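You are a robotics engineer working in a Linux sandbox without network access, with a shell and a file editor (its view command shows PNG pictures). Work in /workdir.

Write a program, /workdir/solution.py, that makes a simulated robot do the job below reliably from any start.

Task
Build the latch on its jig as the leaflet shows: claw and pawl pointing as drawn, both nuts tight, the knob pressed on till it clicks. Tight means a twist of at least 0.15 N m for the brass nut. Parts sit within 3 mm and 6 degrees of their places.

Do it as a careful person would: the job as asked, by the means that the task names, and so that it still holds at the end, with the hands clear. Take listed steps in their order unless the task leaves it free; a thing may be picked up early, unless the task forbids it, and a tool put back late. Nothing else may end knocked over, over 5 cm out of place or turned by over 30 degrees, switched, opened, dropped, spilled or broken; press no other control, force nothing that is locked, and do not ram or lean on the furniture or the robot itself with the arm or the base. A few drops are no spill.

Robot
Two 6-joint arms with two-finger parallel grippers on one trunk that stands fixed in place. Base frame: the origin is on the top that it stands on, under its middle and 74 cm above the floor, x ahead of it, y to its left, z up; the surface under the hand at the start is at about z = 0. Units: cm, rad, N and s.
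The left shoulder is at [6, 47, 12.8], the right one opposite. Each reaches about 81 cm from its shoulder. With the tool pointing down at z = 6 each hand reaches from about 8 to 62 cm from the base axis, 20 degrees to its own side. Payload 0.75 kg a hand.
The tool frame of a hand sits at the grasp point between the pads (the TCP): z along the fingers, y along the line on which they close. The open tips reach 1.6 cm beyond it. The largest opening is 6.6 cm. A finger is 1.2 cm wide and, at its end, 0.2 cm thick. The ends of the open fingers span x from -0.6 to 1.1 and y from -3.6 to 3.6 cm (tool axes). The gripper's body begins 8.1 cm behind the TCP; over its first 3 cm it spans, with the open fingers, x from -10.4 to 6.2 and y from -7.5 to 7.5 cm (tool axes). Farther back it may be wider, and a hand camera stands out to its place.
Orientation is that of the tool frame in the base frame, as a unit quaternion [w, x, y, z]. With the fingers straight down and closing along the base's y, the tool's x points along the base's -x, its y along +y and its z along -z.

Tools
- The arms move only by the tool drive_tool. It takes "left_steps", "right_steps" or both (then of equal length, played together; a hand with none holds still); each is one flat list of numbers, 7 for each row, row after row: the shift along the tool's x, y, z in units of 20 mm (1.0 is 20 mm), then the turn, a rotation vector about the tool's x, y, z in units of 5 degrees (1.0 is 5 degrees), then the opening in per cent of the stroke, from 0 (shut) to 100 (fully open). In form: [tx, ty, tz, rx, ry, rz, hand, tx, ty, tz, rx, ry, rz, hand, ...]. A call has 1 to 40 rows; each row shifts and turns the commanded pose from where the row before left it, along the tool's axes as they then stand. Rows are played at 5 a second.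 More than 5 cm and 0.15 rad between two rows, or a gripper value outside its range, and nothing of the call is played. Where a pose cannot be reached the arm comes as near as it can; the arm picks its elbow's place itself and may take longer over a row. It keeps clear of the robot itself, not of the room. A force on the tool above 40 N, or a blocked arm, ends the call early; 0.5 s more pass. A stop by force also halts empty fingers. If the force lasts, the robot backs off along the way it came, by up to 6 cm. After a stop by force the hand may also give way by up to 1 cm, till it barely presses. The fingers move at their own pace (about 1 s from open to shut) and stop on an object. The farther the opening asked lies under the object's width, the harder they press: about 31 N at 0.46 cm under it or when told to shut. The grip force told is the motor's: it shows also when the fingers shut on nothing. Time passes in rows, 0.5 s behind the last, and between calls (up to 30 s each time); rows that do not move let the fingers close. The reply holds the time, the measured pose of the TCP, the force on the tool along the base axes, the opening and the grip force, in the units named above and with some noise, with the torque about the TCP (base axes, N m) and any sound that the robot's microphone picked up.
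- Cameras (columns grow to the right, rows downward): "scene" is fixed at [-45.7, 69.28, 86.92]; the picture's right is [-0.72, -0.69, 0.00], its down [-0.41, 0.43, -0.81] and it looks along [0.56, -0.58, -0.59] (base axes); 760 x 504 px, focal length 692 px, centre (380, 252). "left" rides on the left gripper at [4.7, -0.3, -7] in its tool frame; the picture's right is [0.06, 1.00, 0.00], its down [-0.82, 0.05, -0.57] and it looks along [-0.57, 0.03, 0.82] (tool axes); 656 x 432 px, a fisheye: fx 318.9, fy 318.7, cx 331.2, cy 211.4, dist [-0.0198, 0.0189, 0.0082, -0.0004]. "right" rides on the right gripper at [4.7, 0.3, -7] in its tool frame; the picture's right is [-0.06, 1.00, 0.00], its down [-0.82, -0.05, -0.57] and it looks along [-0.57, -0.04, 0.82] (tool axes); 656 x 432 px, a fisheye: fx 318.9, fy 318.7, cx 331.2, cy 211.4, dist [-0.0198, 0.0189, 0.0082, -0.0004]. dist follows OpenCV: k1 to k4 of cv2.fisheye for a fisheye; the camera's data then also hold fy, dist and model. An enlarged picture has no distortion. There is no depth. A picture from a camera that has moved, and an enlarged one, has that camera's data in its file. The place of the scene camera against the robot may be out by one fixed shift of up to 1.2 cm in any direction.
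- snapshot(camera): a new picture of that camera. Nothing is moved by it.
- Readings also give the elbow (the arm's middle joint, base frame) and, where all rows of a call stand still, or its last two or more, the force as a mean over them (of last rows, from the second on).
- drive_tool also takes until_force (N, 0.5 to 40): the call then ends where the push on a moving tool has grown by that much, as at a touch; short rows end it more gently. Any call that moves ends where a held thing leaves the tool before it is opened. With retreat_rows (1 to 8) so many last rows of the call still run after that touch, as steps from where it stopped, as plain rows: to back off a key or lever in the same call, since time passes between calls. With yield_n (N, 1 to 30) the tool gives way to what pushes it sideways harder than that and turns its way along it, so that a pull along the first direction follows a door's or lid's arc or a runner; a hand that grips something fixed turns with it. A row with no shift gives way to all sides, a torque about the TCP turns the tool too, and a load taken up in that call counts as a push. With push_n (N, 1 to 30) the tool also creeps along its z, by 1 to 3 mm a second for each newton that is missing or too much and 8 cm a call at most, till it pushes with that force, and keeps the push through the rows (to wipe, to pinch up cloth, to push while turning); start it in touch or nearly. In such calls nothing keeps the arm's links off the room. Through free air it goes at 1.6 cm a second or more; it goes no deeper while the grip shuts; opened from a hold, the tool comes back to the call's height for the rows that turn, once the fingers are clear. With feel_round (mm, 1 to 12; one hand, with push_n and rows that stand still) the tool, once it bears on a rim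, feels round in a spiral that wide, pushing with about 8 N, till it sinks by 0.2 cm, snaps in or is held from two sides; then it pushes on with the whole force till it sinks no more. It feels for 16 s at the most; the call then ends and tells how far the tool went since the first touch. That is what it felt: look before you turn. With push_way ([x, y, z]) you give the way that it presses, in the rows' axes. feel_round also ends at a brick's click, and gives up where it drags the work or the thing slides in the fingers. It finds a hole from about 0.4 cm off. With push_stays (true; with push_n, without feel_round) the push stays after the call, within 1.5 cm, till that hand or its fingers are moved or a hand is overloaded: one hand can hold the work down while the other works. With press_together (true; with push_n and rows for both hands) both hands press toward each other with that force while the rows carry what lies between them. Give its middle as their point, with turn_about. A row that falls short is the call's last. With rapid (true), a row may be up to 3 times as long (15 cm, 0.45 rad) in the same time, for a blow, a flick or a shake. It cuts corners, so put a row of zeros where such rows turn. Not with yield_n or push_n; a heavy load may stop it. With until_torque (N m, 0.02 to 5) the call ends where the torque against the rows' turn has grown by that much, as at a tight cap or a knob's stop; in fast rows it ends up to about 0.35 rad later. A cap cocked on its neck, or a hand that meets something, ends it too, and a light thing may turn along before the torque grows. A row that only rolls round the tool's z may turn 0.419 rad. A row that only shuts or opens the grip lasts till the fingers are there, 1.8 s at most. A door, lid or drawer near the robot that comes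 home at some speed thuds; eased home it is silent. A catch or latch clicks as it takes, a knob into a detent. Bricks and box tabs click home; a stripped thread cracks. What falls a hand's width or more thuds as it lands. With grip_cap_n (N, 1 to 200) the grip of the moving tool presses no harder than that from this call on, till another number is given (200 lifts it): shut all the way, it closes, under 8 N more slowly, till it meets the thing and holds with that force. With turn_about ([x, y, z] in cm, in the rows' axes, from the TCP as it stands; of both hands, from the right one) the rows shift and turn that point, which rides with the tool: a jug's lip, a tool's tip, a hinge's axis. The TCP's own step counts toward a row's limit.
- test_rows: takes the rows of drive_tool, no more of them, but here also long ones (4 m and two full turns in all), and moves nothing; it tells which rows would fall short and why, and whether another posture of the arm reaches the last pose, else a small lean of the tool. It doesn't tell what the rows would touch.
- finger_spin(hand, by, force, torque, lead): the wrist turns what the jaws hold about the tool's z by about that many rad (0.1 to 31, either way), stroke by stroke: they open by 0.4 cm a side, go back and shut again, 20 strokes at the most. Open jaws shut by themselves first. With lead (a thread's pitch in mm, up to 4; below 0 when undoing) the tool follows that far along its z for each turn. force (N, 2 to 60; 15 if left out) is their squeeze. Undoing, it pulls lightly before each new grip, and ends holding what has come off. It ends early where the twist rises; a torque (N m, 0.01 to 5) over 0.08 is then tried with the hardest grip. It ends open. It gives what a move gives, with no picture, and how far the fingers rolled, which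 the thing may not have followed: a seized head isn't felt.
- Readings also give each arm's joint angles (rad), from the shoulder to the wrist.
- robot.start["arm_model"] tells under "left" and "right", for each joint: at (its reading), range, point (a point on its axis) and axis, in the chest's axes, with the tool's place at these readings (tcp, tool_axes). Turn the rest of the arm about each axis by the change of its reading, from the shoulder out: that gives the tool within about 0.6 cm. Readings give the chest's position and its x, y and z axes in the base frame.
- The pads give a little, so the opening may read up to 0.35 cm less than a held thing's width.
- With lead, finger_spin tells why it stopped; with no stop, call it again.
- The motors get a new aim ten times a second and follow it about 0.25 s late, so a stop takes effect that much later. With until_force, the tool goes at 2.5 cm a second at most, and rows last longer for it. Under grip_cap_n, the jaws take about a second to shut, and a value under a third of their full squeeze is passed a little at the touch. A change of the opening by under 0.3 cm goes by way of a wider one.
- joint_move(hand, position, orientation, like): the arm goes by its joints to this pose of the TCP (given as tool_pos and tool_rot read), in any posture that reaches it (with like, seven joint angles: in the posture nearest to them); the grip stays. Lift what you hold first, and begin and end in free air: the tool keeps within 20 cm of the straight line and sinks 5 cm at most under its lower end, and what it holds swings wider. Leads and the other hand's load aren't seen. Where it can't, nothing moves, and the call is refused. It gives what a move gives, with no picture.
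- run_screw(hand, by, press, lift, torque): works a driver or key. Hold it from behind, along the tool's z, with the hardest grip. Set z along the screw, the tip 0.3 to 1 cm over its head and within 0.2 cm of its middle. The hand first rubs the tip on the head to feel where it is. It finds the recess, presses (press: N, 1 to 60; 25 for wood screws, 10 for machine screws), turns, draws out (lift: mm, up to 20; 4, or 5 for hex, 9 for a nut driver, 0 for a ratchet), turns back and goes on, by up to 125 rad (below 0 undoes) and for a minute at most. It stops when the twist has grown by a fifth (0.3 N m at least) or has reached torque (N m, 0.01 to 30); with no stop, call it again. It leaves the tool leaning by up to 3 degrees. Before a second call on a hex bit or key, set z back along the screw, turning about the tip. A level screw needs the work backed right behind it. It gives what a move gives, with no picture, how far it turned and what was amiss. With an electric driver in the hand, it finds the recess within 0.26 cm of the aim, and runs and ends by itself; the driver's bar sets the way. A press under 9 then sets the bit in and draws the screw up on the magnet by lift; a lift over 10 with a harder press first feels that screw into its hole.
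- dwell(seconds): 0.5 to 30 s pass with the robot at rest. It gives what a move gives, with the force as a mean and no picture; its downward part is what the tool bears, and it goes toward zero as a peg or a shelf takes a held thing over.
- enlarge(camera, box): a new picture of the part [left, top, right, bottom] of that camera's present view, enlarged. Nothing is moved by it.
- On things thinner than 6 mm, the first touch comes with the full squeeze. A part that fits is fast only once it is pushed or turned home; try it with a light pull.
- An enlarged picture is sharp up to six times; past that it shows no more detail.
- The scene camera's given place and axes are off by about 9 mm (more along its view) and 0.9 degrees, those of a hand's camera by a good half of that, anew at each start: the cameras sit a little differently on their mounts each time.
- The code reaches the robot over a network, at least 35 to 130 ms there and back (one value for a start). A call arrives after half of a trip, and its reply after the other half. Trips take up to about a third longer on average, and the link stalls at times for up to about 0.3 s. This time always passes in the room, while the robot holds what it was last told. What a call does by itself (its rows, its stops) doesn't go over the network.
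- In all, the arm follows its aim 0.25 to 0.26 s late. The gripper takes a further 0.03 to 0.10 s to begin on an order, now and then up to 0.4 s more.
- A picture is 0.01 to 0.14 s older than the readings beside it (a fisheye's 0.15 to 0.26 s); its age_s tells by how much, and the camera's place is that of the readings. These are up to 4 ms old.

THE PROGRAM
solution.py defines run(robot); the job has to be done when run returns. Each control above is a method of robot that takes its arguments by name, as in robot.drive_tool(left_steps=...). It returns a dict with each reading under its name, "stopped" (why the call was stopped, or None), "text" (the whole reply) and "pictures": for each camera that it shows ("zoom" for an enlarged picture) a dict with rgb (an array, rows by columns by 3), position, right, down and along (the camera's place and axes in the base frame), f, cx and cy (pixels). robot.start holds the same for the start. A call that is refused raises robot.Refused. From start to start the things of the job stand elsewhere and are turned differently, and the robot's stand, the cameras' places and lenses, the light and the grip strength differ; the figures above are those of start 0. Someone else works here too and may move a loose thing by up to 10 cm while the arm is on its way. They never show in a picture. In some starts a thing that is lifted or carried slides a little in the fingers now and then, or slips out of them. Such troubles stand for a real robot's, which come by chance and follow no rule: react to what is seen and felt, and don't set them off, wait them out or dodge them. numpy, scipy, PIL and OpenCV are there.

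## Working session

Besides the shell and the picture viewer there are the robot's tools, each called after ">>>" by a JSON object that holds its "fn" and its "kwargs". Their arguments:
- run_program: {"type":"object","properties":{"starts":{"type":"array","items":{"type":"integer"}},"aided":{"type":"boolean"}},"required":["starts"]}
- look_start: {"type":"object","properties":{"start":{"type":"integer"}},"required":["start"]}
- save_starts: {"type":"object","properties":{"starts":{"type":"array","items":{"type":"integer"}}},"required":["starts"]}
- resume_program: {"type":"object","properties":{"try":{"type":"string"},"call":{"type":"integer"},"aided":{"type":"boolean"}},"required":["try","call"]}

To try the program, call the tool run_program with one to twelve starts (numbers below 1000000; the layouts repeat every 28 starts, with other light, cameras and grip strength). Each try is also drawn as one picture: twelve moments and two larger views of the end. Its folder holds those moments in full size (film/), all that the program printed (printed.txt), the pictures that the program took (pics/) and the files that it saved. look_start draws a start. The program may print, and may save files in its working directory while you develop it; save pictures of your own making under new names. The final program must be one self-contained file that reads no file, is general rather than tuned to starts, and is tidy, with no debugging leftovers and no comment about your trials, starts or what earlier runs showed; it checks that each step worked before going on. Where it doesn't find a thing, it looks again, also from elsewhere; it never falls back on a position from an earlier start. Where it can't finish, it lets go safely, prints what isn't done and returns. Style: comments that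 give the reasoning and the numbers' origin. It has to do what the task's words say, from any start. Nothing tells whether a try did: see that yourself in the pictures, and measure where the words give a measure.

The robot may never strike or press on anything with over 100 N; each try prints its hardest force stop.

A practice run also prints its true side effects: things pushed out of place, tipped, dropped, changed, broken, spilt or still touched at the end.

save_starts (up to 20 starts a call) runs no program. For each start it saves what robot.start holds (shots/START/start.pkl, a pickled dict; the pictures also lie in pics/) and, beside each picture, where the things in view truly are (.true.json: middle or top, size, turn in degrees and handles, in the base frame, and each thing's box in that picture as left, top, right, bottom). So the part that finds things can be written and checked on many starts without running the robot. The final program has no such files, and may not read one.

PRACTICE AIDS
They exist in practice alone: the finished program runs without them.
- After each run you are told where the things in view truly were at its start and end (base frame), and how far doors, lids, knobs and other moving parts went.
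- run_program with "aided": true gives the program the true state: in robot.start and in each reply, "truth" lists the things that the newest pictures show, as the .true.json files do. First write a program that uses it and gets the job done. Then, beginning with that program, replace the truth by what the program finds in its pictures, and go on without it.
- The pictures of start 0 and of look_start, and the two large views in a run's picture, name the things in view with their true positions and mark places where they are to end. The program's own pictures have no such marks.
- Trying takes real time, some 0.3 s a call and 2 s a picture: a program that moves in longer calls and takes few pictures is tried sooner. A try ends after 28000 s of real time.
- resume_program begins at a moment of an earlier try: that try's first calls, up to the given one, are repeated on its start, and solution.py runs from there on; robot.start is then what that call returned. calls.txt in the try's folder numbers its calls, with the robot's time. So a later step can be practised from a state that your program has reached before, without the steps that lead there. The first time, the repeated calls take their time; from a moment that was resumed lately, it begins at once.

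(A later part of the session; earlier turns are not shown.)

```bash
cd /workdir; cat src/j_job.py; cat dev/log.py dev/full.py dev/r1.py dev/q1.py
```

```text
# ----------------------------------------------------------------------------------------------
# The latch, in the leaflet's order.
# ----------------------------------------------------------------------------------------------
BOLT_TIPS = POCKET_FLOOR + BOLT_LENGTH
LEVER_LEVEL = JIG_TOP + SHEET
NUT_LEVEL = LEVER_LEVEL + LEVER + STRAP
THREAD = 7.6  # a nut slips over the bolt's end down to this height over its seat; six turns do the rest
TIGHT = 0.15  # N m


class Step(NamedTuple):
    name: str
    kind: str
    seat: np.ndarray  # the part's place on the jig
    entry: float      # how far over its place it meets the pocket or the pins
    pins: tuple = ()  # the steps that put in what it goes over
    drop: float = 0.0  # it is let go this far over its place


def seat(x, y, z, degrees=0.0):
    return shift(x, y, z) @ turn('z', degrees)


STEPS = [
    Step('left bolt', 'bolt', seat(*PIVOTS[0], POCKET_FLOOR), JIG_TOP - POCKET_FLOOR),
    Step('right bolt', 'bolt', seat(*PIVOTS[1], POCKET_FLOOR), JIG_TOP - POCKET_FLOOR),
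    Step('bracket', 'bracket', seat(0, 0, JIG_TOP), BOLT_TIPS - JIG_TOP, ('left bolt', 'right bolt')),
    Step('pawl', 'pawl', seat(*PIVOTS[0], LEVER_LEVEL, -0.8), BOLT_TIPS - LEVER_LEVEL, ('left bolt',)),
    Step('claw', 'claw', seat(*PIVOTS[1], LEVER_LEVEL), BOLT_TIPS - LEVER_LEVEL, ('right bolt',)),
    Step('strap', 'strap', seat(0, 0, LEVER_LEVEL + LEVER, 5.87), BOLT_TIPS - LEVER_LEVEL - LEVER,
         ('left bolt', 'right bolt'), drop=3.0),
    Step('left nut', 'nut', seat(*PIVOTS[0], NUT_LEVEL), BOLT_TIPS - NUT_LEVEL, ('left bolt',), drop=THREAD),
    Step('right nut', 'nut', seat(*PIVOTS[1], NUT_LEVEL), BOLT_TIPS - NUT_LEVEL, ('right bolt',), drop=THREAD),
    Step('knob', 'knob', seat(*PIVOTS[0] + PIN, LEVER_LEVEL + LEVER), PIN_TOP - LEVER, ('pawl',)),
]
# The middles of each part's holes (of a bolt's head), and how far off they may be as they go down.
HOLES = {kind: [(0, 0, 0)] for kind in GRIPS} | {
    'bracket': np.insert(PIVOTS, 2, 0, axis=1), 'strap': [(-34.2, 0, 0), (34.2, 0, 0)]}
CATCH = {'bolt': 0.5, 'bracket': 1.4, 'pawl': 1.3, 'claw': 1.3, 'strap': 1.0, 'nut': 1.0, 'knob': 0.6}
FASTENING_GRIPS = {'nut': coaxial(8, 20.5), 'knob': GRIPS['knob']}


class Builder(Hands):
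    def __init__(self, robot):
        super().__init__(robot)
        self.fitted, self.last_seen = {}, np.array([300.0, 0, 0])

    def place_of(self, step):
        """The part's place on the jig, going by where the tips of its pins are seen to be."""
        pins = [self.fitted.get(name) for name in step.pins]
        if not pins or None in pins:
            return step.seat
        tips = np.array([apply(pin.local, (*PIN, PIN_TOP) if pin.kind == 'pawl' else (0, 0, BOLT_LENGTH))
                         for pin in pins])
        degrees = yaw_of(step.seat)
        if len(pins) == 2:
            degrees += math.degrees(math.atan2(*(tips[1] - tips[0])[1::-1]) - math.atan2(*PIVOTS[1][::-1]))
        return seat(*tips.mean(0)[:2], step.seat[2, 3], degrees)

    def goals(self, step):
        """The poses in which the part may be let go, with their costs."""
        place = self.jig.T @ raised(self.place_of(step), step.drop)
        goals = [(0.0, place @ turn('z', angle)) for angle in twins(step.kind)]
        if step.kind == 'bracket':
            # Its flange leans the hand towards the leaflet; tipping it forwards gives the hand room.
            goals += [(degrees / 6, raised(place, 6) @ turn('x', degrees)) for degrees in (6, 12)]
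        return goals

    def loose(self, kind):
        return [thing for thing in self.known(kind) if thing not in self.fitted.values()]

    def relay(self, thing, step):
        """Move a part to a free place on the table, from where it can be fitted."""
        plan = self.plan_relay(thing, self.goals(step))
        if not plan:
            raise Trouble(f'no grip is free for the {step.kind}')
        note('RELAY', step.name, plan.arm.side, plan.cost, plan.grip.cost, plan.goal[:3, 3])
        self.pick(thing, plan.arm, plan.grip)
        self.set_down(plan.arm, plan.goal)

    def fetch(self, step):
        """Take up a part for this step, by way of a free place on the table if no one grip will do."""
        for _ in range(3):
            things = self.loose(step.kind)
            if not things:
                raise Trouble(f'the {step.name} is not to be found')
            # One that lies on the jig is in the way, so it comes first.
            things = [thing for thing in things if thing.holder is self.jig] or things
            plans = [(self.plan(thing, thing.T, self.goals(step), FITTING_GRIPS[step.kind]), thing) for thing in things]
            direct = [pair for pair in plans if pair[0]]
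            if direct:
                plan, thing = min(direct, key=lambda pair: pair[0].cost)
                note('PLAN', step.name, plan.arm.side, plan.cost, plan.grip.cost, tilt_of(plan.goal))
                self.pick(thing, plan.arm, plan.grip)
                return plan
            self.relay(things[0], step)
        raise Trouble(f'no grip suits the {step.kind}')

    def heights(self, thing, step):
        """How far each of the part's holes is over its place."""
        return apply(inv(self.jig.T) @ thing.T, HOLES[step.kind])[:, 2] - step.seat[2, 3]

    @staticmethod
    def lower(arm, tool, entry):
        """Go down to the tool's pose, in short steps past the entry; stop and ease off if the part is held back."""
        first = [height for height in entry - np.array([0, 2, 4.5, 7.5]) if height > 1]
        for height in first + list(np.linspace(first[-1], 0, math.ceil(first[-1] / 6) + 1)[1:]):
            arm.follow(arm.line(raised(tool, height), 2), rest=1)
            behind = apart(arm.T, raised(tool, height), FINGERTIPS)[:, 2].mean()
            note('down', height, apart(arm.T, raised(tool, height), FINGERTIPS).mean(0), arm.force)
            if behind > 3:
                return arm.follow(arm.line(raised(tool, height + behind), 4), rest=1)
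            if height < entry - 4:
                arm.learn_lag(0.3)

    def insert(self, step, plan):
        """Put the held part into its pocket or over its pins.

        The joints stick and slip by about as much as the fit allows, so this is tried till it goes in.
        The part is lifted for each new try: dragged over the rim, it would swing in the fingers.
        """
        arm, thing = plan.arm, plan.arm.load
        variant = inv(self.jig.T @ self.place_of(step)) @ plan.goal
        entry = step.entry - variant[2, 3]
        around = [self.jig] + [self.fitted[name] for name in step.pins]

        def tool(height=0.0):
            return raised(self.jig.T @ self.place_of(step) @ variant, height) @ inv(thing.local)

        def lined_up(catch):
            for mm in (5, 3.5, 2.5, 1.5):
                if not self.creep(arm, tool(entry), [mm]):
                    return False
                miss = apart(arm.T @ thing.local, tool() @ thing.local, HOLES[step.kind])[:, :2]
                note('miss', np.linalg.norm(miss, axis=1))
                if mm < 3 and np.linalg.norm(miss, axis=1).max() < catch:
                    return True
            return False

        self.travel(arm, arm.joints_for(tool(entry + 14), slack=0.09))
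        self.check_load(arm, around)
        for attempt in range(12):
            self.creep(arm, tool(entry), (9.5, 7))
            self.check_load(arm, around)
            if lined_up(CATCH[step.kind] + 0.15 * attempt):
                self.lower(arm, tool(), entry)
                self.check_load(arm, [self.jig], touched=True)
                note('heights', self.heights(thing, step))
                if self.heights(thing, step).max() < step.entry - 3.5:
                    return
            arm.follow(arm.line(tool(entry + 12), 5))
        raise Trouble(f'the {step.name} does not go in')

    def settle(self, step, thing):
        """From now on expect the part on the jig, in its place."""
        angle = min(twins(step.kind), key=lambda a: abs(wrap(yaw_of(thing.local) - yaw_of(step.seat) - a)))
        self.filter.put(thing, self.jig, self.place_of(step) @ turn('z', angle), (1, 1, 1.5), (2, 2, 3))

    def sits_right(self, step, thing):
        aside = apart(thing.local, step.seat, np.mean(HOLES[step.kind], axis=0))[:2]
        note('INSPECT', step.name, aside, self.heights(thing, step), tilt_of(thing.local), wrap(yaw_of(thing.local) - yaw_of(step.seat), KINDS[step.kind].period or 1e-9))
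        return np.abs(self.heights(thing, step)).max() < 2.5 and np.linalg.norm(aside) < 4 and tilt_of(thing.local) < 5

    # --- The nuts

    def free_roll(self, arm, nut):
        """From which angle of the last joint to which the open hand can turn clockwise round the nut."""
        obstacles, ends = self.obstacles(arm, ignore=[nut, self.fitted['strap']] + self.known('bolt')), []
        for limit in arm.sign[5] * np.array([-2.75, 2.55]):  # short of its range, to leave room for tightening
            angles = np.linspace(arm.wanted[5], limit, 20)
            free = [self.gap(arm, np.r_[arm.wanted[:5], angle], obstacles, 19, 29) > 0 for angle in angles[1:]]
            ends.append(angles[(free + [False]).index(False)])
        return ends

    def grip_anew(self, step, arm, angle, aside):
        """Let go of the nut, turn the wrist back to that angle and take the nut again, so far along the pads."""
        def over_nut():
            # The fingertips keep 7.5 mm over the strap, which clears the bracket's hook.
            axis = self.jig.T @ self.place_of(step) @ shift(0, 0, 7.5 + TIP)
            return axis @ turn('z', yaw_of(inv(axis) @ arm.pose_at(arm.wanted) @ DOWN)) @ DOWN @ shift(-aside, 0, 0)

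        arm.set_opening(30)
        for _ in range(3):
            arm.follow(arm.line(raised(over_nut(), 11), 6))
            arm.roll(angle)
            self.creep(arm, over_nut(), (6, 2.5, 0))
            if np.abs(apart(arm.T, over_nut(), FINGERTIPS)).max() < 2.7:
                break
        arm.set_opening(0)
        if not 16 < arm.opening < 23:
            arm.set_opening(30)
            raise Trouble(f'the fingers did not close well on the {step.name}')

    @staticmethod
    def tighten(arm):
        """Turn on in small steps till the pads slip; returns the largest twist (N m) that the nut has borne.

        How much the pads can twist rises and falls as the knurl passes under them, once in 45 degrees.
        """
        most = 0.0
        with contextlib.suppress(Stopped):  # the pads may roll off the nut
            for _ in range(18):
                arm.roll(arm.wanted[5] + 0.05 * arm.sign[5], step=0.026, rest=2)
                twisting = -arm.torque @ arm.T[:3, 2] - 0.08  # the wrist's own friction is in the reading
                most = max(most, twisting)
                note('tighten', arm.torque, arm.force, arm.q[5], arm.opening)
                if most > 1.3 * TIGHT and twisting < most:
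                    break
        return most

    def screw_on(self, step, arm):
        """Run the nut down stroke by stroke. The wrist alone turns, so the hand stays over the bolt."""
        nut, arm.load = arm.load, None
        self.filter.hand_over(nut, self.jig)
        self.filter.loosen(nut, (0.3, 0.3, THREAD / 2), 0.5)
        back, ahead = self.free_roll(arm, nut)
        note('ROLL', back, ahead, arm.wanted[5])
        if abs(ahead - back) < 1:
            raise Trouble(f'the hand has no room to turn the {step.name}')
        arm.follow(arm.line(raised(arm.pose_at(arm.wanted), -1), 1))  # a light press lets the thread take
        for _ in range(math.ceil(55 / abs(ahead - back)) + 2):  # 55 rad are half as much again as the thread has
            try:
                if (ahead - arm.wanted[5]) * arm.sign[5] > 0.1:
                    arm.roll(ahead, until_torque=TIGHT)
                note('stroke', arm.torque, arm.force, arm.opening)
            except Stopped:
                # For the hard turn the nut has to sit in the middle of the pads, not at the tool's axis.
                self.grip_anew(step, arm, np.clip(arm.q[5], *sorted((back, ahead - 0.6 * arm.sign[5]))), 3)
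                if self.tighten(arm) > TIGHT:
                    return arm.set_opening(30)
            self.grip_anew(step, arm, back, 1)
        raise Trouble(f'the {step.name} does not get tight')

    # --- The knob

    def press_on(self, arm):
        """Press harder by stages till the knob clicks, staying well under the arm's limit of 40 N."""
        for push in (2, 5, 8, 11):
            if arm.clicked or arm.force[2] > 26:
                break
            arm.follow([arm.wanted], push=push, rest=2)
            note('push', push, arm.force, arm.clicked)
        arm.follow([arm.wanted], rest=1)

    # --- Step by step

    def on_its_pin(self, step):
        """The loose part, if any, that is already on the way down to this step's place."""
        for thing in self.loose(step.kind):
            aside = apart(inv(self.jig.T) @ thing.T, step.seat, np.mean(HOLES[step.kind], axis=0))
            if np.linalg.norm(aside[:2]) < 4 and -4 < aside[2] < step.entry - 2:
                return thing
        return None

    def fit(self, step):
        thing = self.on_its_pin(step)
        if thing and step.kind in ('nut', 'knob'):
            # It may be fast already, and lifting it would lift the latch: go on from where it is.
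            plan = self.plan(thing, thing.T, [(0.0, thing.T)], FASTENING_GRIPS[step.kind])
            if not plan:
                raise Trouble(f'no grip is free for the {step.name}')
            plan.arm.clicked = False
            self.take_hold(thing, plan.arm, plan.grip)
        else:
            plan = self.fetch(step)
            plan.arm.clicked = False
            self.insert(step, plan)
        arm, thing = plan.arm, plan.arm.load
        note('before release', twist(inv(self.jig.T @ step.seat) @ thing.T) * [1, 1, 1, 57.3, 57.3, 57.3])
        if step.kind == 'knob':
            self.press_on(arm)
        if step.kind == 'nut':
            self.screw_on(step, arm)
        else:
            self.let_go(arm, self.jig)
        self.settle(step, thing)
        self.back_out(arm, RISE[step.kind])
        if not (self.look(arm, thing, [self.jig], ASKEW) or self.look_again(thing, ASKEW)):
            raise Missing(thing)
        if not self.sits_right(step, thing):
            raise Trouble(f'the {step.name} does not sit right')
        self.fitted[step.name] = thing

    def straighten(self, step):
        """Turn a lever about its bolt till it points as drawn, within half of the 6 degrees allowed."""
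        lever = self.fitted[step.name]
        for _ in range(3):
            error = wrap(yaw_of(lever.local) - yaw_of(step.seat))
            if abs(error) < 3:
                return
            note('STRAIGHTEN', step.name, error)
            handle = self.fitted.get('knob', lever) if step.kind == 'pawl' else lever
            swing = lever.T @ turn('z', -error) @ inv(lever.T)
            plan = self.plan(handle, handle.T, [(0.0, swing @ handle.T)], FITTING_GRIPS[handle.kind])
            if not plan:
                break
            self.take_hold(handle, plan.arm, plan.grip)
            plan.arm.follow(plan.arm.line(swing @ plan.arm.pose_at(plan.arm.wanted), 1), rest=2)
            self.let_go(plan.arm, self.jig)
            self.back_out(plan.arm, RISE[handle.kind])
            self.settle(step, lever)
            self.filter.loosen(lever, 0.1, (0, 0, abs(error)), about=(0, 0, 0))
            self.look_again(lever, ASKEW)
        if abs(wrap(yaw_of(lever.local) - yaw_of(step.seat))) > 5:
            raise Trouble(f'the {step.name} does not point as drawn')

    def clear_the_way(self):
        """Move the parts that the bracket's flange would put out of reach, while it is not on yet."""
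        for step in STEPS[3:]:
            for thing in self.loose(step.kind):
                if np.linalg.norm(thing.middle() - self.jig.middle()) > 200:
                    continue
                (bracket,) = self.known('bracket')
                lying, bracket.local = bracket.local, self.jig.T @ STEPS[2].seat
                free = self.plan(thing, thing.T, [(0.0, thing.T)], GRIPS[step.kind])
                bracket.local = lying
                if not free:
                    self.relay(thing, step)

    def check(self):
        """A last look over the whole latch; the levers are free to turn, so they may have been nudged."""
        for step in STEPS:
            if step.kind in ('pawl', 'claw'):
                self.filter.loosen(self.fitted[step.name], 0.3, (0.3, 0.3, 3), about=(0, 0, 0))
                if not self.look_again(self.fitted[step.name], ASKEW):
                    raise Trouble(f'the {step.name} cannot be made out')
                self.straighten(step)
        wrong = [step.name for step in STEPS if not self.sits_right(step, self.fitted[step.name])]
        if wrong:
            raise Trouble(f'out of place: {", ".join(wrong)}')

    @staticmethod
    def back_off(arm):
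        """Go up from the work; an arm at full stretch has to draw in for that."""
        inwards = unit((arm.shoulder - arm.T[:3, 3]) * (1, 1, 0))
        for way in (40 * UP, 15 * UP, 25 * UP + 15 * inwards):
            if arm.T[2, 3] < 100:
                with contextlib.suppress(Trouble):
                    arm.forget_aim()
                    return arm.follow(arm.line(shift(*way) @ arm.T, 5), rest=2)

    def recover(self, trouble):
        """Get the hands clear and empty and all parts found again, so that a step can begin anew."""
        note('RECOVER', repr(trouble))
        lost = trouble.thing if isinstance(trouble, Missing) else None
        if lost in self.things and lost not in self.fitted.values():
            self.last_seen = lost.middle()
            self.things.remove(lost)
        for arm in self.arms:
            if not lost:
                arm.setbacks.append(arm.q)
            if arm.load and arm.load not in self.things:
                arm.load = None
            elif arm.load and arm.load in self.fastened():
                self.let_go(arm, self.jig)
            elif not arm.load and arm.grip == 0:
                arm.set_opening(arm.opening + SPARE)
            self.back_off(arm)
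            if arm.load:
                self.put_away(arm)
        if self.jig:
            self.find_parts(self.last_seen)

    def fastened(self):
        """The parts that must not be lifted."""
        return [*self.fitted.values()] + [self.on_its_pin(step) for step in STEPS if step.kind in ('nut', 'knob')]

    def persist(self, action, *arguments):
        trouble = None
        for _ in range(8):
            try:
                if trouble:
                    self.recover(trouble)
                return action(*arguments)
            except Trouble as new:
                trouble = new
        raise trouble

    def build(self):
        self.persist(self.get_bearings)
        checkpoint(self, 'bearings')
        with contextlib.suppress(Trouble):  # what cannot be moved now may yet be reached later
            self.persist(self.clear_the_way)
        for step in STEPS:
            self.persist(self.fit, step)
            if step.kind in ('pawl', 'claw'):
                self.persist(self.straighten, step)
            checkpoint(self, step.name)
        self.persist(self.check)

    def withdraw(self):
        for arm in self.arms:
            arm.set_opening(max(arm.opening, 20))
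            self.park(arm)


def run(robot):
    builder = Builder(robot)
    try:
        builder.build()
    except Trouble as trouble:
        left = [step.name for step in STEPS if step.name not in builder.fitted]
        print(f'Not done: {trouble}. Not fitted: {", ".join(left) or "nothing"}.')
        with contextlib.suppress(Trouble):
            builder.recover(trouble)
    with contextlib.suppress(Trouble):
        builder.withdraw()


# ---- dev tail
import pickle, time, os
np.set_printoptions(precision=2, suppress=True, linewidth=170)
T0 = time.time()
DEV = dict(n=0, last=None, robot=None, clock=0, truth=None)
def say(*a):
    with open('log.txt', 'a') as f: print('%5.0f' % DEV['clock'], *a, file=f)
def overlay(view, name):
    im = view.rgb.copy()
    for at, good in view.marks:
        for p, g in zip(at, good): cv2.circle(im, (int(p[0]*16), int(p[1]*16)), 10, (0,255,0) if g else (255,0,255), -1, cv2.LINE_AA, 4)
    cv2.imwrite(name, im[..., ::-1], [cv2.IMWRITE_JPEG_QUALITY, 85])
def marks(t):
    at, _ = t.place()
    return at, (np.clip(2.5*t.strength,0,1)*(np.abs(t.misses()) < max(1.1, 0.3*t.scale)) > .5) if hasattr(t,'strength') else np.zeros(len(at),bool)
_locate = locate
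def locate(view, shape, expected, cov, others=()):
    t = _locate(view, shape, expected, cov, others)
    DEV.setdefault('all', []).append((t, t.support(), surprise(expected, t.body.T, cov), apply(t.body.T, shape.middle()) - apply(expected, shape.middle()), np.degrees(twist(t.body.T @ inv(expected))[3:]), inv(view.T) @ t.body.T))
    return t
_observe = Filter.observe
def observe(self, arm, view, thing, others=(), least=0.55, stray=None):
    DEV['all'] = []
    ok = _observe(self, arm, view, thing, others, least, stray)
    t, sup, sur, d, r, DEV['frozen'] = DEV['all'][-1 if DEV.pop('strayed', 0) or not ok else 0]; DEV['all'] = []
    if t.shown < .05: return ok
    if ok:
        t = Trace(view, Body(thing.shape, thing.T), [o for o in others if o is not thing])
        if len(t.points): t.search(2.5)
    else: t.body.T = view.T @ DEV['frozen']
    if not hasattr(view, 'no'): DEV['n'] += 1; view.no = DEV['n']; view.marks = []
    if len(t.points): view.marks.append(marks(t))
    if DEV.get('save', True): overlay(view, 'v%03d.jpg' % view.no)
    say('  v%d %s %s %s sup %.2f shown %.2f sur %.0f' % (view.no, arm.side[0], thing.kind, 'ok' if ok else 'NO', sup, t.shown, sur), d, r, 'post %.2f' % t.support() if ok else '', true_of(thing))
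    return ok
Filter.observe = observe
def dump(room, name):
    pickle.dump(dict(things=[(t.kind, t.T) for t in room.things], errors={a.side: a.errors for a in room.arms}, q={a.side: a.q for a in room.arms}), open(name, 'wb'))

def note(*a):
    if a[0] == 'STRAYED': DEV['strayed'] = 1
    say(*[('%.2f' % x if isinstance(x, float) else x) for x in a])
class Counting:
    def __init__(self, robot): self._r = robot; self.start = robot.start; self.n = 0
    def __getattr__(self, name):
        if name == 'Refused': return self._r.Refused
        f = getattr(self._r, name)
        def g(**kw):
            self.n += 1
            if DEV['clock'] > DEV.get('limit', 1900): raise RuntimeError('dev time limit')
            try: r = f(**kw)
            except Exception as e: say('  ! REFUSED', name, e); raise
            if 'clock' in r: DEV['clock'] = r['clock']
            if 'truth' in r: DEV['truth'] = r['truth']
            if name != 'test_rows' and (r['stopped'] or any(w in r['text'] for w in ('click', 'thud', 'sound', 'short', 'crack', 'heard'))): say('  ! call', self.n, name, r['stopped'], '|', ' / '.join(l for l in r['text'].split('\n') if not l.startswith(('left_', 'right_', 'chest', 'clock')))[:300])
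            return r
        return g
class _P(pickle.Pickler):
    def persistent_id(self, o):
        if isinstance(o, Counting): return 'robot'
        if isinstance(o, type) and globals().get(o.__name__) is o and o.__module__ == Thing.__module__: return 'class ' + o.__name__
        for k, v in SHAPES.items():
            if o is v: return 'shape ' + k
def checkpoint(room, name):
    import resource
    say('CHECKPOINT', name, 'call', room.robot.n, 'wall %.0f cpu %.0f rss %d MB' % (time.time() - T0, time.process_time(), resource.getrusage(0).ru_maxrss / 1024))
    with open('cp_%s.pkl' % name.replace(' ', '_'), 'wb') as f: _P(f).dump((room, room.robot.n))
def restore(path, robot):
    class U(pickle.Unpickler):
        def persistent_load(self, pid):
            return robot if pid == 'robot' else globals()[pid[6:]] if pid.startswith('class') else SHAPES[pid[6:]]
    room, n = U(open(path, 'rb')).load(); robot.n = n
    return room
NAMES = {'latch bracket': 'bracket', 'pivot bolt': 'bolt', 'forked claw': 'claw', 'latch pawl': 'pawl', 'cover strap': 'strap', 'brass nut': 'nut', 'release knob': 'knob'}
def true_of(thing):
    c = [(np.array(t['centre']) * 10 - thing.middle(), t) for t in DEV['truth'] or [] if NAMES.get(t['name']) == thing.kind]
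    if not c: return ''
    d, t = min(c, key=lambda p: np.linalg.norm(p[0]))
    return '| true %s yaw %.0f tilt %.0f' % (np.round(d, 1), wrap(t['yaw'] - yaw_of(thing.T), KINDS[thing.kind].period or 1e-9), t['tilt'])

MOVES = []
_play = Arm.play
def play(self, rows, rest, **stops):
    try: _play(self, rows, rest, **stops)
    finally: MOVES.append((self.side, DEV['clock'], len(rows), rest, self.aim.copy(), self.wanted.copy(), self.q.copy(), self.heading.copy(), self.lag.copy(), self.weight_torques(self.q), self.force.copy(), self.opening, self.load and self.load.kind, self.aim_known, __import__('sys')._getframe(2).f_code.co_name, self.screws(self.q), self.T[:3, 3]))
Arm.play = play
_run = run
def run(robot):
    import traceback
    try: _run(Counting(robot))
    except Exception as e:
        say(traceback.format_exc()); print(repr(e))
    say('END wall %.0f cpu %.0f' % (time.time() - T0, time.process_time()))
    pickle.dump(MOVES, open('moves.pkl', 'wb'))

def run(robot):
    import traceback
    r = Counting(robot)
    b = restore('/workdir/runs/021_start1/cp_strap.pkl', r)
    say(b.arms[0].told[:3, 3], b.arms[1].told[:3, 3], robot.start.get('left_tool_pos'), robot.start.get('right_tool_pos'))
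    b.wall = b.known('leaflet')[0].T[0, 3] + 200
    for a in b.arms: a.setbacks = []; a.set_out = (a.q, a.q)
    try:
        for step in STEPS[6:8]:
            b.persist(b.fit, step); checkpoint(b, step.name)
    except Exception as e:
        say(traceback.format_exc()); print(repr(e))
import sys; sys.path.insert(0,'/workdir')
import solution as S, numpy as np, json, pickle
from solution import *
class R:
    Refused=Exception
    start=pickle.load(open('/workdir/shots/0/start.pkl','rb'))
    def test_rows(self,**k): return {'text':'','stopped':None}
b=restore('/workdir/runs/021_start1/cp_strap.pkl',Counting(R()))
b.wall = b.known('leaflet')[0].T[0, 3] + 200
for a in b.arms: a.setbacks = []; a.set_out = (a.q, a.q)
print(b.wall, b.arms[0].told[:3,3], b.arms[1].told[:3,3])
for t in b.things: print(t.kind, t.middle(), '%.1f'%yaw_of(t.T))
for n in b.known('nut'):
    p=b.plan(n,n.T,b.goals(STEPS[6]),FITTING_GRIPS['nut']); print(p and (p.cost,p.arm.side))
```

```bash
cd /workdir; cp -r src old/src_2205; ls runs | tail -30; for d in runs/024_*; do echo == $d; grep -h -E "heard|RECOVER|push|END" $d/log.txt | cut -c1-220; done
```

```text
017_start12
018_start12
019_start10
020_start12
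021_start0
021_start1
021_start10
021_start14
021_start2
021_start20
021_start4
021_start5
021_start6
021_start7
021_start8
021_start9
022_start1
023_start1
024_start11
024_start12
024_start13
024_start15
024_start16
024_start17
024_start18
024_start19
024_start20
024_start21
024_start22
024_start3
== runs/024_start11
  257 RECOVER Missing('the bolt is lost from sight')
  545 RECOVER Trouble('the right arm fell short')
 1180   ! call 711 drive_tool None | right joints allow a turn about the tool's z of: [5.585, -0.349] / heard: snap
 1180 push 2 [ 1.9  4.1 12.1] True
 1206 END wall 1975 cpu 241
== runs/024_start12
  993   ! call 587 drive_tool None | right joints allow a turn about the tool's z of: [3.142, -2.967] / heard: snap
  993 push 2 [0.6 1.2 8.4] True
 1019 END wall 1692 cpu 220
== runs/024_start13
  704 RECOVER Missing('the strap is lost from sight')
 1569   ! call 844 drive_tool None | left joints allow a turn about the tool's z of: [4.887, -1.047] / heard: snap
 1569 push 2 [ 1.1 -2.1 10.2] True
 1609 END wall 2514 cpu 286
== runs/024_start15
  979 push 2 [4.2 9.2 0.3] False
  980 push 5 [4.9 8.4 3.2] False
  982 push 8 [1.8 2.9 5.6] False
  983 push 11 [ 6.3  9.5 12.1] False
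 1018 RECOVER Trouble('out of place: pawl')
 1047 RECOVER Trouble('out of place: pawl')
 1075 RECOVER Trouble('out of place: pawl')
 1104 RECOVER Trouble('out of place: pawl')
 1133 RECOVER Trouble('out of place: pawl')
 1162 RECOVER Trouble('out of place: pawl')
 1191 RECOVER Trouble('out of place: pawl')
 1220 RECOVER Trouble('out of place: pawl')
 1232 END wall 1861 cpu 212
== runs/024_start16
  720 RECOVER Trouble('no grip suits the nut')
  913 RECOVER Trouble('the left arm fell short')
  969 RECOVER Trouble('the left arm fell short')
 1276   ! call 876 drive_tool None | left joints allow a turn about the tool's z of: [1.92, -4.014] / heard: snap
 1276 push 2 [ 1.5 -1.1  8. ] True
 1314 END wall 2175 cpu 238
== runs/024_start17
  116 RECOVER Trouble('the fingers did not close well on the bolt')
 1067   ! call 675 drive_tool None | left joints allow a turn about the tool's z of: [4.189, -1.745] / heard: snap
 1067 push 2 [ 2.  -1.2 11.2] True
 1103 END wall 1804 cpu 226
== runs/024_start18
  265 RECOVER Trouble('the fingers did not close well on the bolt')
  297 RECOVER Trouble('the fingers did not close well on the bolt')
  865 RECOVER Trouble('the right arm fell short')
 1230   ! call 697 drive_tool None | right joints allow a turn about the tool's z of: [5.585, -0.349] / heard: snap
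 1230 push 2 [ 1.3  2.1 14.2] True
 1276 END wall 2052 cpu 238
== runs/024_start19
 1029   ! call 683 drive_tool None | right joints allow a turn about the tool's z of: [5.411, -0.524] / heard: snap
 1029 push 2 [0.7 1.6 3.7] True
 1075 END wall 1745 cpu 193
== runs/024_start20
  135 RECOVER Missing('the claw is lost from sight')
  468 RECOVER Trouble('the bolt needs another grip')
  812 RECOVER Missing('the claw is lost from sight')
 1114 RECOVER Missing('the claw is lost from sight')
 1418 RECOVER Missing('the claw is lost from sight')
 1690 RECOVER Missing('the claw is lost from sight')
 1901 END wall 2458 cpu 278
== runs/024_start21
 1026   ! call 636 drive_tool None | right joints allow a turn about the tool's z of: [2.269, -3.665] / heard: snap
 1026 push 2 [ 0.1  1.6 13.3] True
 1040 RECOVER Trouble('out of place: pawl')
 1049 RECOVER Trouble('out of place: pawl')
 1058 RECOVER Trouble('out of place: pawl')
 1067 RECOVER Trouble('out of place: pawl')
 1077 RECOVER Trouble('out of place: pawl')
 1086 RECOVER Trouble('out of place: pawl')
 1094 RECOVER Trouble('out of place: pawl')
 1104 RECOVER Trouble('out of place: pawl')
 1115 END wall 1855 cpu 249
== runs/024_start22
  304 END wall 539 cpu 86
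== runs/024_start3
  970 RECOVER Missing('the knob is lost from sight')
 1094   ! call 728 drive_tool None | right joints allow a turn about the tool's z of: [2.443, -3.665] / heard: snap
 1094 push 2 [ 2.2  1.6 11.8] True
 1120 END wall 1835 cpu 236
```

```bash
cd /workdir; tail -75 runs/024_start15/log.txt | head -5; grep -n "CHECKPOINT right nut" runs/024_start15/log.txt; awk '/CHECKPOINT right nut/{f=1} f' runs/024_start15/log.txt | head -90 | cut -c1-200; cat runs/024_start15/printed.txt | tail -30; ls runs/024_start15 | grep -v "^v"
```

```text
 1075 INSPECT left nut [ 0.01 -0.22] [0.4] 0.35 0.00
 1075 INSPECT right nut [-0.25 -0.76] [0.72] 0.58 0.00
 1075 INSPECT knob [ 0.69 -0.26] [0.49] 0.45 -0.00
 1075 RECOVER Trouble('out of place: pawl')
 1089   v96 l jig ok sup 0.91 shown 0.36 sur 0 [0.01 0.03 0.09] [ 0.07 -0.03 -0.04] post 0.89 
564:  914 CHECKPOINT right nut call 534 wall 1470 cpu 160 rss 218 MB
  914 CHECKPOINT right nut call 534 wall 1470 cpu 160 rss 218 MB
  914 PLAN knob right 0.82 0.11 0.05
  931   v81 r knob ok sup 0.98 shown 1.00 sur 1 [-2.18 -0.64 -0.6 ] [-0.    0.01  0.  ] post 0.98 | true [ 0.5 -1.1  0. ] yaw 0 tilt 0
  931 refound 1.99
  933 creep 28 [ 0.18  1.2  -0.14]
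  935 creep 20 [ 0.66 -0.68 -0.13]
  935   v82 r knob ok sup 0.97 shown 1.00 sur 1 [-0.15 -0.17 -0.39] [ 0.02  0.17 -0.  ] post 0.97 | true [ 0.5 -1.1  0. ] yaw -0 tilt 0
  936 creep 13 [ 0.77 -0.87 -0.01]
  938 creep 8 [ 0.35 -0.39 -0.58]
  939 creep 4 [ 0.28 -0.46 -0.32]
  941 grip knob 16.90 18.00 [-0.06  0.52  0.46 -0.    0.    0.  ]
  944   v83 r knob ok sup 0.91 shown 0.87 sur 1 [ 0.58 -0.59  0.36] [ 0.45 -0.14  0.23] post 0.90 | true [ 0.8 -1.1  0.8] yaw -0 tilt 0
  944 load knob 16.90 [ 0.15  0.78 -0.08] [ 0.35  0.35 -0.17]
  949   v84 r jig ok sup 0.81 shown 0.19 sur 2 [1.37 0.02 0.46] [-0.02 -0.21  0.1 ] post 0.85 
  949   v84 r pawl ok sup 0.78 shown 0.18 sur 0 [-0.14 -0.18 -0.36] [-0.05 -0.02 -0.02] post 0.79 | true [-2.3 -0.2  0.3] yaw 2 tilt 0
  949   v84 r knob ok sup 0.88 shown 0.85 sur 1 [-0.13 -0.2  -0.31] [-0.01  0.03  0.11] post 0.87 | true [-3.5 -0.6 -0.7] yaw -0 tilt 0
  949 load knob 16.90 [-0.16  0.1   0.02] [ 0.04 -0.04 -0.2 ]
  951 creep 9.50 [-0.63  0.32  1.51]
  952 creep 7 [ 0.71 -0.24  0.12]
  952   v85 r jig ok sup 0.88 shown 0.18 sur 2 [0.22 0.22 0.67] [ 0.07 -0.02 -0.17] post 0.88 
  952   v85 r pawl ok sup 0.70 shown 0.15 sur 1 [0.19 0.14 0.41] [-0.06 -0.08 -0.03] post 0.73 | true [-2.3 -0.2  0.3] yaw 2 tilt 0
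  952 STRAYED knob 0.85 0.94
  952   v85 r knob ok sup 0.94 shown 0.81 sur 1 [-1.34 -0.28 -1.39] [-1.94  4.94 -0.26] post 0.94 | true [-2.1  0.3  1. ] yaw -0 tilt 0
  952 load knob 16.90 [-1.49 -0.41  1.06] [ 0.66 -5.26  0.37]
  955 creep 5 [-2.97  1.35 -1.27]
  955 miss [3.24]
  956 creep 3.50 [-3.29  1.03 -2.83]
  956 miss [3.45]
  957 creep 2.50 [-0.72  0.61 -1.42]
  957 miss [0.9]
  958 creep 1.50 [ 0.02  0.51 -0.31]
  958 miss [0.51]
  959 down 11.80 [0.03 0.27 0.78] [-0.4 -1.3  1.3]
  960 down 9.80 [0.2  0.05 1.58] [-2.2 -3.7  1.4]
  961 down 7.30 [0.51 0.53 3.  ] [0.8 0.8 3.8]
  962   v86 r jig ok sup 0.90 shown 0.17 sur 1 [ 0.02 -0.05  0.47] [ 0.   -0.01  0.11] post 0.87 
  962   v86 r knob ok sup 0.92 shown 0.80 sur 0 [ 0.14 -0.05 -0.35] [ 0.27 -0.53  0.44] post 0.91 | true [-1.7  0.5  1.2] yaw -0 tilt 5
  962 load knob 16.90 [0.07 0.11 0.24] [ 0.09  0.61 -0.43]
  962 heights [10.08]
  965 creep 9.50 [ 1.94 -1.45  1.16]
  966 creep 7 [ 2.07 -1.06  2.39]
  966   v87 r jig ok sup 0.91 shown 0.17 sur 1 [0.09 0.13 0.34] [ 0.03 -0.04  0.09] post 0.89 
  966   v87 r pawl NO sup 0.42 shown 0.11 sur 0 [0.01 0.03 0.01] [-0.03 -0.06 -0.06]  | true [-2.3 -0.2  0.3] yaw 2 tilt 0
  966   v87 r knob ok sup 0.90 shown 0.81 sur 2 [-0.15 -0.2   0.06] [0.1  0.08 0.26] post 0.80 | true [-1.8 -0.   2.2] yaw 0 tilt 5
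  966 load knob 16.90 [-0.16  0.08 -0.08] [ 0.17 -0.03 -0.23]
  968 creep 5 [1.1  0.41 1.7 ]
  968 miss [1.28]
  970 creep 3.50 [ 0.99  0.07 -0.27]
  970 miss [1.06]
  971 creep 2.50 [ 0.14 -0.7  -0.01]
  971 miss [0.76]
  972 creep 1.50 [-0.36  0.17  0.16]
  972 miss [0.4]
  973 down 11.80 [-0.27  0.5   0.7 ] [-0.2 -0.5  2.7]
  974 down 9.80 [-0.66  0.33  0.98] [0.4 0.2 2.1]
  975 down 7.30 [-0.67  0.64  1.71] [-0.5 -0.8  3. ]
  976 down 4.30 [-0.91  0.99  3.49] [-1.4 -1.5  6.9]
  977   v88 r jig ok sup 0.89 shown 0.18 sur 1 [0.01 0.06 0.31] [-0.03 -0.    0.09] post 0.84 
  977   v88 r knob ok sup 0.96 shown 0.86 sur 3 [0.8  0.25 1.72] [ 1.14 -2.81  0.27] post 0.96 | true [-2.6 -0.   1.3] yaw 0 tilt 3
  977 load knob 16.90 [ 0.96  0.18 -0.87] [-0.34  3.01 -0.58]
  977 heights [7.98]
  977 before release [ 0.16 -0.24  7.98  2.94 -1.43 90.67]
  979 push 2 [4.2 9.2 0.3] False
  980 push 5 [4.9 8.4 3.2] False
  982 push 8 [1.8 2.9 5.6] False
  983 push 11 [ 6.3  9.5 12.1] False
  987   v89 r jig ok sup 0.88 shown 0.25 sur 1 [-0.05  0.22  0.14] [ 0.04 -0.    0.01] post 0.87 
  987   v89 r knob ok sup 0.90 shown 1.00 sur 1 [0.44 0.45 0.78] [-0.28  0.33 -0.08] post 0.90 | true [-3.3  0.3 -0.2] yaw -0 tilt 0
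  987 INSPECT knob [ 0.72 -0.27] [0.42] 0.43 0.00
  987 CHECKPOINT knob call 598 wall 1599 cpu 170 rss 218 MB
 1002   v90 l jig ok sup 0.91 shown 0.31 sur 0 [-0.15 -0.32  0.37] [-0.01 -0.   -0.  ] post 0.88 
 1002 STRAYED pawl 0.80 0.90
 1002   v90 l pawl ok sup 0.90 shown 0.39 sur 1 [ 0.35 -0.54  2.31] [ 4.1   4.59 -0.11] post 0.89 | true [-2.8  0.3 -1.9] yaw 2 tilt 0
 1018   v91 r jig ok sup 0.91 shown 0.36 sur 3 [-0.04  0.03 -0.71] [-0.06  0.   -0.23] post 0.79 
 1018   v91 r claw ok sup 0.86 shown 0.61 sur 2 [-0.52  0.12 -0.14] [ 0.17  0.1  -1.06] post 0.85 | true [-1.9 -0.6 -1.1] yaw 1 tilt 0
 1018 INSPECT left bolt [ 0.07 -0.08] [-0.91] 0.81 -0.21
 1018 INSPECT right bolt [-0.65  0.24] [-0.65] 0.74 -0.39
 1018 INSPECT bracket [-0.06 -1.04] [0.17 0.65] 0.93 1.09
 1018 INSPECT pawl [ 0.2  -1.06] [3.07] 5.66 -0.69
 1018 INSPECT claw [-0.41 -0.36] [0.54] 0.13 -1.29
 1018 INSPECT strap [0.04 0.03] [0.41 0.28] 0.18 0.16
 1018 INSPECT left nut [ 0.01 -0.22] [0.41] 0.34 0.00
 1018 INSPECT right nut [-0.25 -0.77] [0.71] 0.59 -0.00
 1018 INSPECT knob [ 0.7  -0.27] [0.46] 0.44 -0.00
 1018 RECOVER Trouble('out of place: pawl')
 1033   v92 l jig ok sup 0.89 shown 0.35 sur 2 [-0.1  -0.26  0.21] [-0.02  0.   -0.01] post 0.89 
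 1033 STRAYED pawl 0.84 0.89
 1033   v92 l pawl ok sup 0.89 shown 0.29 sur 1 [-0.03  0.09 -1.3 ] [ 2.11 -5.93 -1.02] post 0.85 | true [-2.9  0.1 -0.6] yaw 3 tilt 0
 1047   v93 r jig ok sup 0.90 shown 0.35 sur 1 [ 0.12  0.05 -0.51] [-0.02 -0.03 -0.15] post 0.83 
 1047   v93 r claw ok sup 0.85 shown 0.61 sur 0 [-0.02 -0.05 -0.28] [ 0.02 -0.05 -0.1 ] post 0.84 | true [-2.  -0.5 -1. ] yaw 1 tilt 0
Not done: out of place: pawl. Not fitted: nothing.
calls.txt
cp_bearings.pkl
cp_bracket.pkl
cp_claw.pkl
cp_knob.pkl
cp_left_bolt.pkl
cp_left_nut.pkl
cp_pawl.pkl
cp_right_bolt.pkl
cp_right_nut.pkl
cp_strap.pkl
film
film.png
log.txt
moves.pkl
pics
printed.txt
solution.py
```

```bash
cd /workdir; tail -90 runs/024_start22/log.txt | cut -c1-200
```

```text
  229 miss [0.21]
  230 down 8.39 [ 0.15 -0.27  1.35] [ 0.1 -1.   1.5]
  231 down 6.39 [ 0.35 -0.47  1.24] [ 0.9 -1.9  2.1]
  232 down 3.89 [ 0.16 -0.18  1.04] [ 0.  -1.2  2.5]
  233 down 0.00 [0.27 0.12 1.03] [ 1.  -0.2  2.1]
  233   v28 l jig ok sup 0.86 shown 0.42 sur 1 [-0.03 -0.03 -0.15] [-0.11  0.14 -0.03] post 0.79 
  233   v28 l bolt ok sup 0.83 shown 0.61 sur 0 [-0.22 -0.13 -0.45] [0.22 0.25 1.92] post 0.82 | true [-5.5  2.4 -0.4] yaw -1 tilt 0
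  233 load bolt 9.70 [-0.13  0.17  0.16] [ 0.49 -0.27 -1.86]
  233 heights [0.91]
  233 before release [  -0.1    -0.07    0.91   -0.49   -0.48 -178.16]
  239   v29 l jig ok sup 0.90 shown 0.57 sur 3 [ 0.35 -0.12  0.05] [-0.17 -0.03  0.  ] post 0.91 
  239   v29 l bolt ok sup 0.81 shown 0.94 sur 0 [0.11 0.22 0.3 ] [ 0.95 -0.47  0.07] post 0.80 | true [-5.5  2.1 -0.7] yaw 1 tilt 0
  239 INSPECT right bolt [-0.53  0.24] [0.19] 1.06 0.07
  239 CHECKPOINT right bolt call 112 wall 408 cpu 65 rss 215 MB
  239 PLAN bracket left 1.35 0.44 0.04
  248   v30 l bracket ok sup 0.87 shown 0.82 sur 0 [ 0.68 -0.01  0.1 ] [-1.03 -0.67 -0.17] post 0.86 | true [-5.7  1.7 -1. ] yaw 0 tilt 8
  248 refound 1.35
  254 creep 28 [-1.64 -0.32 -0.93]
  256 creep 20 [-2.34  1.23 -1.79]
  256   v31 l bracket ok sup 0.88 shown 0.76 sur 2 [-0.36  0.31 -0.38] [ 0.03  0.12 -0.11] post 0.88 | true [-5.6  1.6 -0.9] yaw 0 tilt 8
  259 creep 13 [-0.88 -0.58 -0.65]
  260 creep 8 [-0.95  1.03 -0.33]
  261 creep 4 [-0.58  0.3  -0.03]
  264 grip bracket 2.30 2.40 [ 0.01  1.31  1.07 -0.   -0.01  0.  ]
  266   v32 l bracket ok sup 0.85 shown 0.71 sur 7 [ 0.82 -2.23  1.09] [-1.05 -0.79 -0.34] post 0.85 | true [-5.2  2.  -1.2] yaw 1 tilt 7
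  266 load bracket 2.30 [-0.25  2.48 -0.56] [-1.33 -0.   -0.27]
  282   v33 l jig ok sup 0.82 shown 0.33 sur 0 [ 0.19 -0.33  0.02] [ 0.02 -0.01  0.08] post 0.85 
  282 STRAYED bracket 0.43 0.79
  282   v33 l bracket ok sup 0.79 shown 0.63 sur 20 [ -8.96  -3.06 -26.11] [ 3.27 -4.13  0.67] post 0.78 | true [1.4 5.1 9.3] yaw 0 tilt 9
  282 load bracket 2.90 [-6.4  -1.51 26.94] [ 4.51 -2.76 -0.35]
  286 creep 9.50 [ 1.36  0.76 -0.6 ]
  287 creep 7 [ 1.03  0.77 -1.32]
  287   v34 l jig ok sup 0.83 shown 0.36 sur 1 [-0.3   0.41 -0.25] [ 0.03  0.02 -0.07] post 0.82 
  287   v34 l bolt NO sup 0.57 shown 0.06 sur 0 [ 0.   -0.04  0.01] [0.02 0.01 0.  ]  | true [-5.5  2.1 -0.7] yaw 1 tilt 0
  287   v34 l bracket ok sup 0.74 shown 0.67 sur 1 [-0.19 -0.12  0.1 ] [-0.43 -0.19  0.06] post 0.73 | true [2.3 6.7 8. ] yaw 1 tilt 5
  287 load bracket 2.90 [ 0.17  0.13 -0.1 ] [0.11 0.4  0.2 ]
  292 creep 5 [ 0.55 -0.01  0.31]
  292 miss [0.59 0.65]
  292 creep 3.50 [-0.08 -0.27 -0.45]
  292 miss [0.28 0.28]
  294 creep 2.50 [ 0.22  0.16 -0.39]
  294 miss [0.29 0.32]
  295 down 28.60 [ 0.05 -0.55 -0.59] [ 4.  -1.1  0.9]
  296 down 26.60 [ 0.07 -0.53  1.08] [-0.5  0.7 -0.1]
  297 down 24.10 [ 0.73 -1.15  2.69] [ 2.2 -0.5  1.3]
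  298 down 21.10 [ 0.45 -0.54  1.77] [ 2.1 -1.5  0.7]
  300 down 15.82 [-0.57 -0.24 -0.39] [ 3.8 -2.2  0.8]
  301 down 10.55 [-0.18 -0.86  2.89] [ 1.7 -1.2  2. ]
  302 down 5.27 [-0.26 -0.94 -1.67] [ 4.4 -3.8  3.1]
  304 down 0.00 [-0.38 -0.95  1.2 ] [ 4.2 -2.3  4. ]
  304   v35 l jig ok sup 0.80 shown 0.35 sur 1 [-0.01 -0.2   0.2 ] [ 0.   -0.01 -0.03] post 0.80 
  304   v35 l bracket NO sup 0.50 shown 0.60 sur 1 [-0.13  2.95  0.74] [-0.6  -2.33 -1.3 ]  | true [ 1.7  7.8 24.6] yaw -1 tilt 14
  304 Traceback (most recent call last):
  File "solution.py", line 2125, in run
    try: _run(Counting(robot))
         ~~~~^^^^^^^^^^^^^^^^^
  File "solution.py", line 2026, in run
    builder.build()
    ~~~~~~~~~~~~~^^
  File "solution.py", line 2011, in build
    self.persist(self.fit, step)
    ~~~~~~~~~~~~^^^^^^^^^^^^^^^^
  File "solution.py", line 2000, in persist
    return action(*arguments)
  File "solution.py", line 1893, in fit
    self.insert(step, plan)
    ~~~~~~~~~~~^^^^^^^^^^^^
  File "solution.py", line 1773, in insert
    self.check_load(arm, [self.jig], touched=True)
    ~~~~~~~~~~~~~~~^^^^^^^^^^^^^^^^^^^^^^^^^^^^^^^
  File "solution.py", line 1591, in check_load
    if not self.sees_load(arm, around, touched):
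           ~~~~~~~~~~~~~~^^^^^^^^^^^^^^^^^^^^^^
  File "solution.py", line 1586, in sees_load
    seen = self.look(arm, thing, around, SLIDE) or self.look(arm, thing, stray=1.8 * np.array(SLIDE))
                                                   ~~~~~~~~~^^^^^^^^^^^^^^^^^^^^^^^^^^^^^^^^^^^^^^^^^
  File "solution.py", line 1525, in look
    return self.see(arm, view, thing, least=0.6, stray=stray)
           ~~~~~~~~^^^^^^^^^^^^^^^^^^^^^^^^^^^^^^^^^^^^^^^^^^
  File "solution.py", line 1151, in see
    return self.filter.observe(arm, view, thing, self.in_front(arm), least, stray)
           ~~~~~~~~~~~~~~~~~~~^^^^^^^^^^^^^^^^^^^^^^^^^^^^^^^^^^^^^^^^^^^^^^^^^^^^
  File "solution.py", line 2059, in observe
    ok = _observe(self, arm, view, thing, others, least, stray)
  File "solution.py", line 987, in observe
    if stray and (trace.support() < 0.9 or surprise(thing.T, trace.body.T, S) > 16):
       ^^^^^
ValueError: The truth value of an array with more than one element is ambiguous. Use a.any() or a.all()

  304 END wall 539 cpu 86
```

```bash
cd /workdir; cat dev/mv.py; python3 dev/mv.py runs/024_start22 640 2 32 33 34 35
```

```text
import sys,glob,cv2; sys.path.insert(0,'/workdir/dev'); from u import mont
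# mv.py run-folder size cols numbers...
d=sys.argv[1]; size=int(sys.argv[2]); cols=int(sys.argv[3]); ims=[]
ns=[]
for a in sys.argv[4:]:
    if '-' in a: x,y=map(int,a.split('-')); ns+=range(x,y+1)
    else: ns.append(int(a))
for n in ns:
    im=cv2.imread(f'/workdir/runs/{d}/v%03d.jpg'%n)
    if im is None: continue
    im=im[...,::-1].copy(); k=size/max(im.shape[:2]); im=cv2.resize(im,None,fx=k,fy=k,interpolation=cv2.INTER_AREA if k<1 else cv2.INTER_CUBIC); cv2.putText(im,str(n),(5,22),0,.7,(255,255,0),2); ims.append(im)
mont(ims,'/workdir/view/a.png',cols,gamma=.8)[ WARN:0@0.034] global loadsave.cpp:275 findDecoder imread_('/workdir/runs/runs/024_start22/v032.jpg'): can't open/read file: check file path/integrity
[ WARN:0@0.034] global loadsave.cpp:275 findDecoder imread_('/workdir/runs/runs/024_start22/v033.jpg'): can't open/read file: check file path/integrity
[ WARN:0@0.034] global loadsave.cpp:275 findDecoder imread_('/workdir/runs/runs/024_start22/v034.jpg'): can't open/read file: check file path/integrity
[ WARN:0@0.034] global loadsave.cpp:275 findDecoder imread_('/workdir/runs/runs/024_start22/v035.jpg'): can't open/read file: check file path/integrity
Traceback (most recent call last):
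  File "/workdir/dev/mv.py", line 12, in <module>
    mont(ims,'/workdir/view/a.png',cols,gamma=.8)
    ~~~~^^^^^^^^^^^^^^^^^^^^^^^^^^^^^^^^^^^^^^^^^
  File "/workdir/dev/u.py", line 4, in mont
    H=max(i.shape[0] for i in ims);W=max(i.shape[1] for i in ims)
ValueError: max() iterable argument is empty
```

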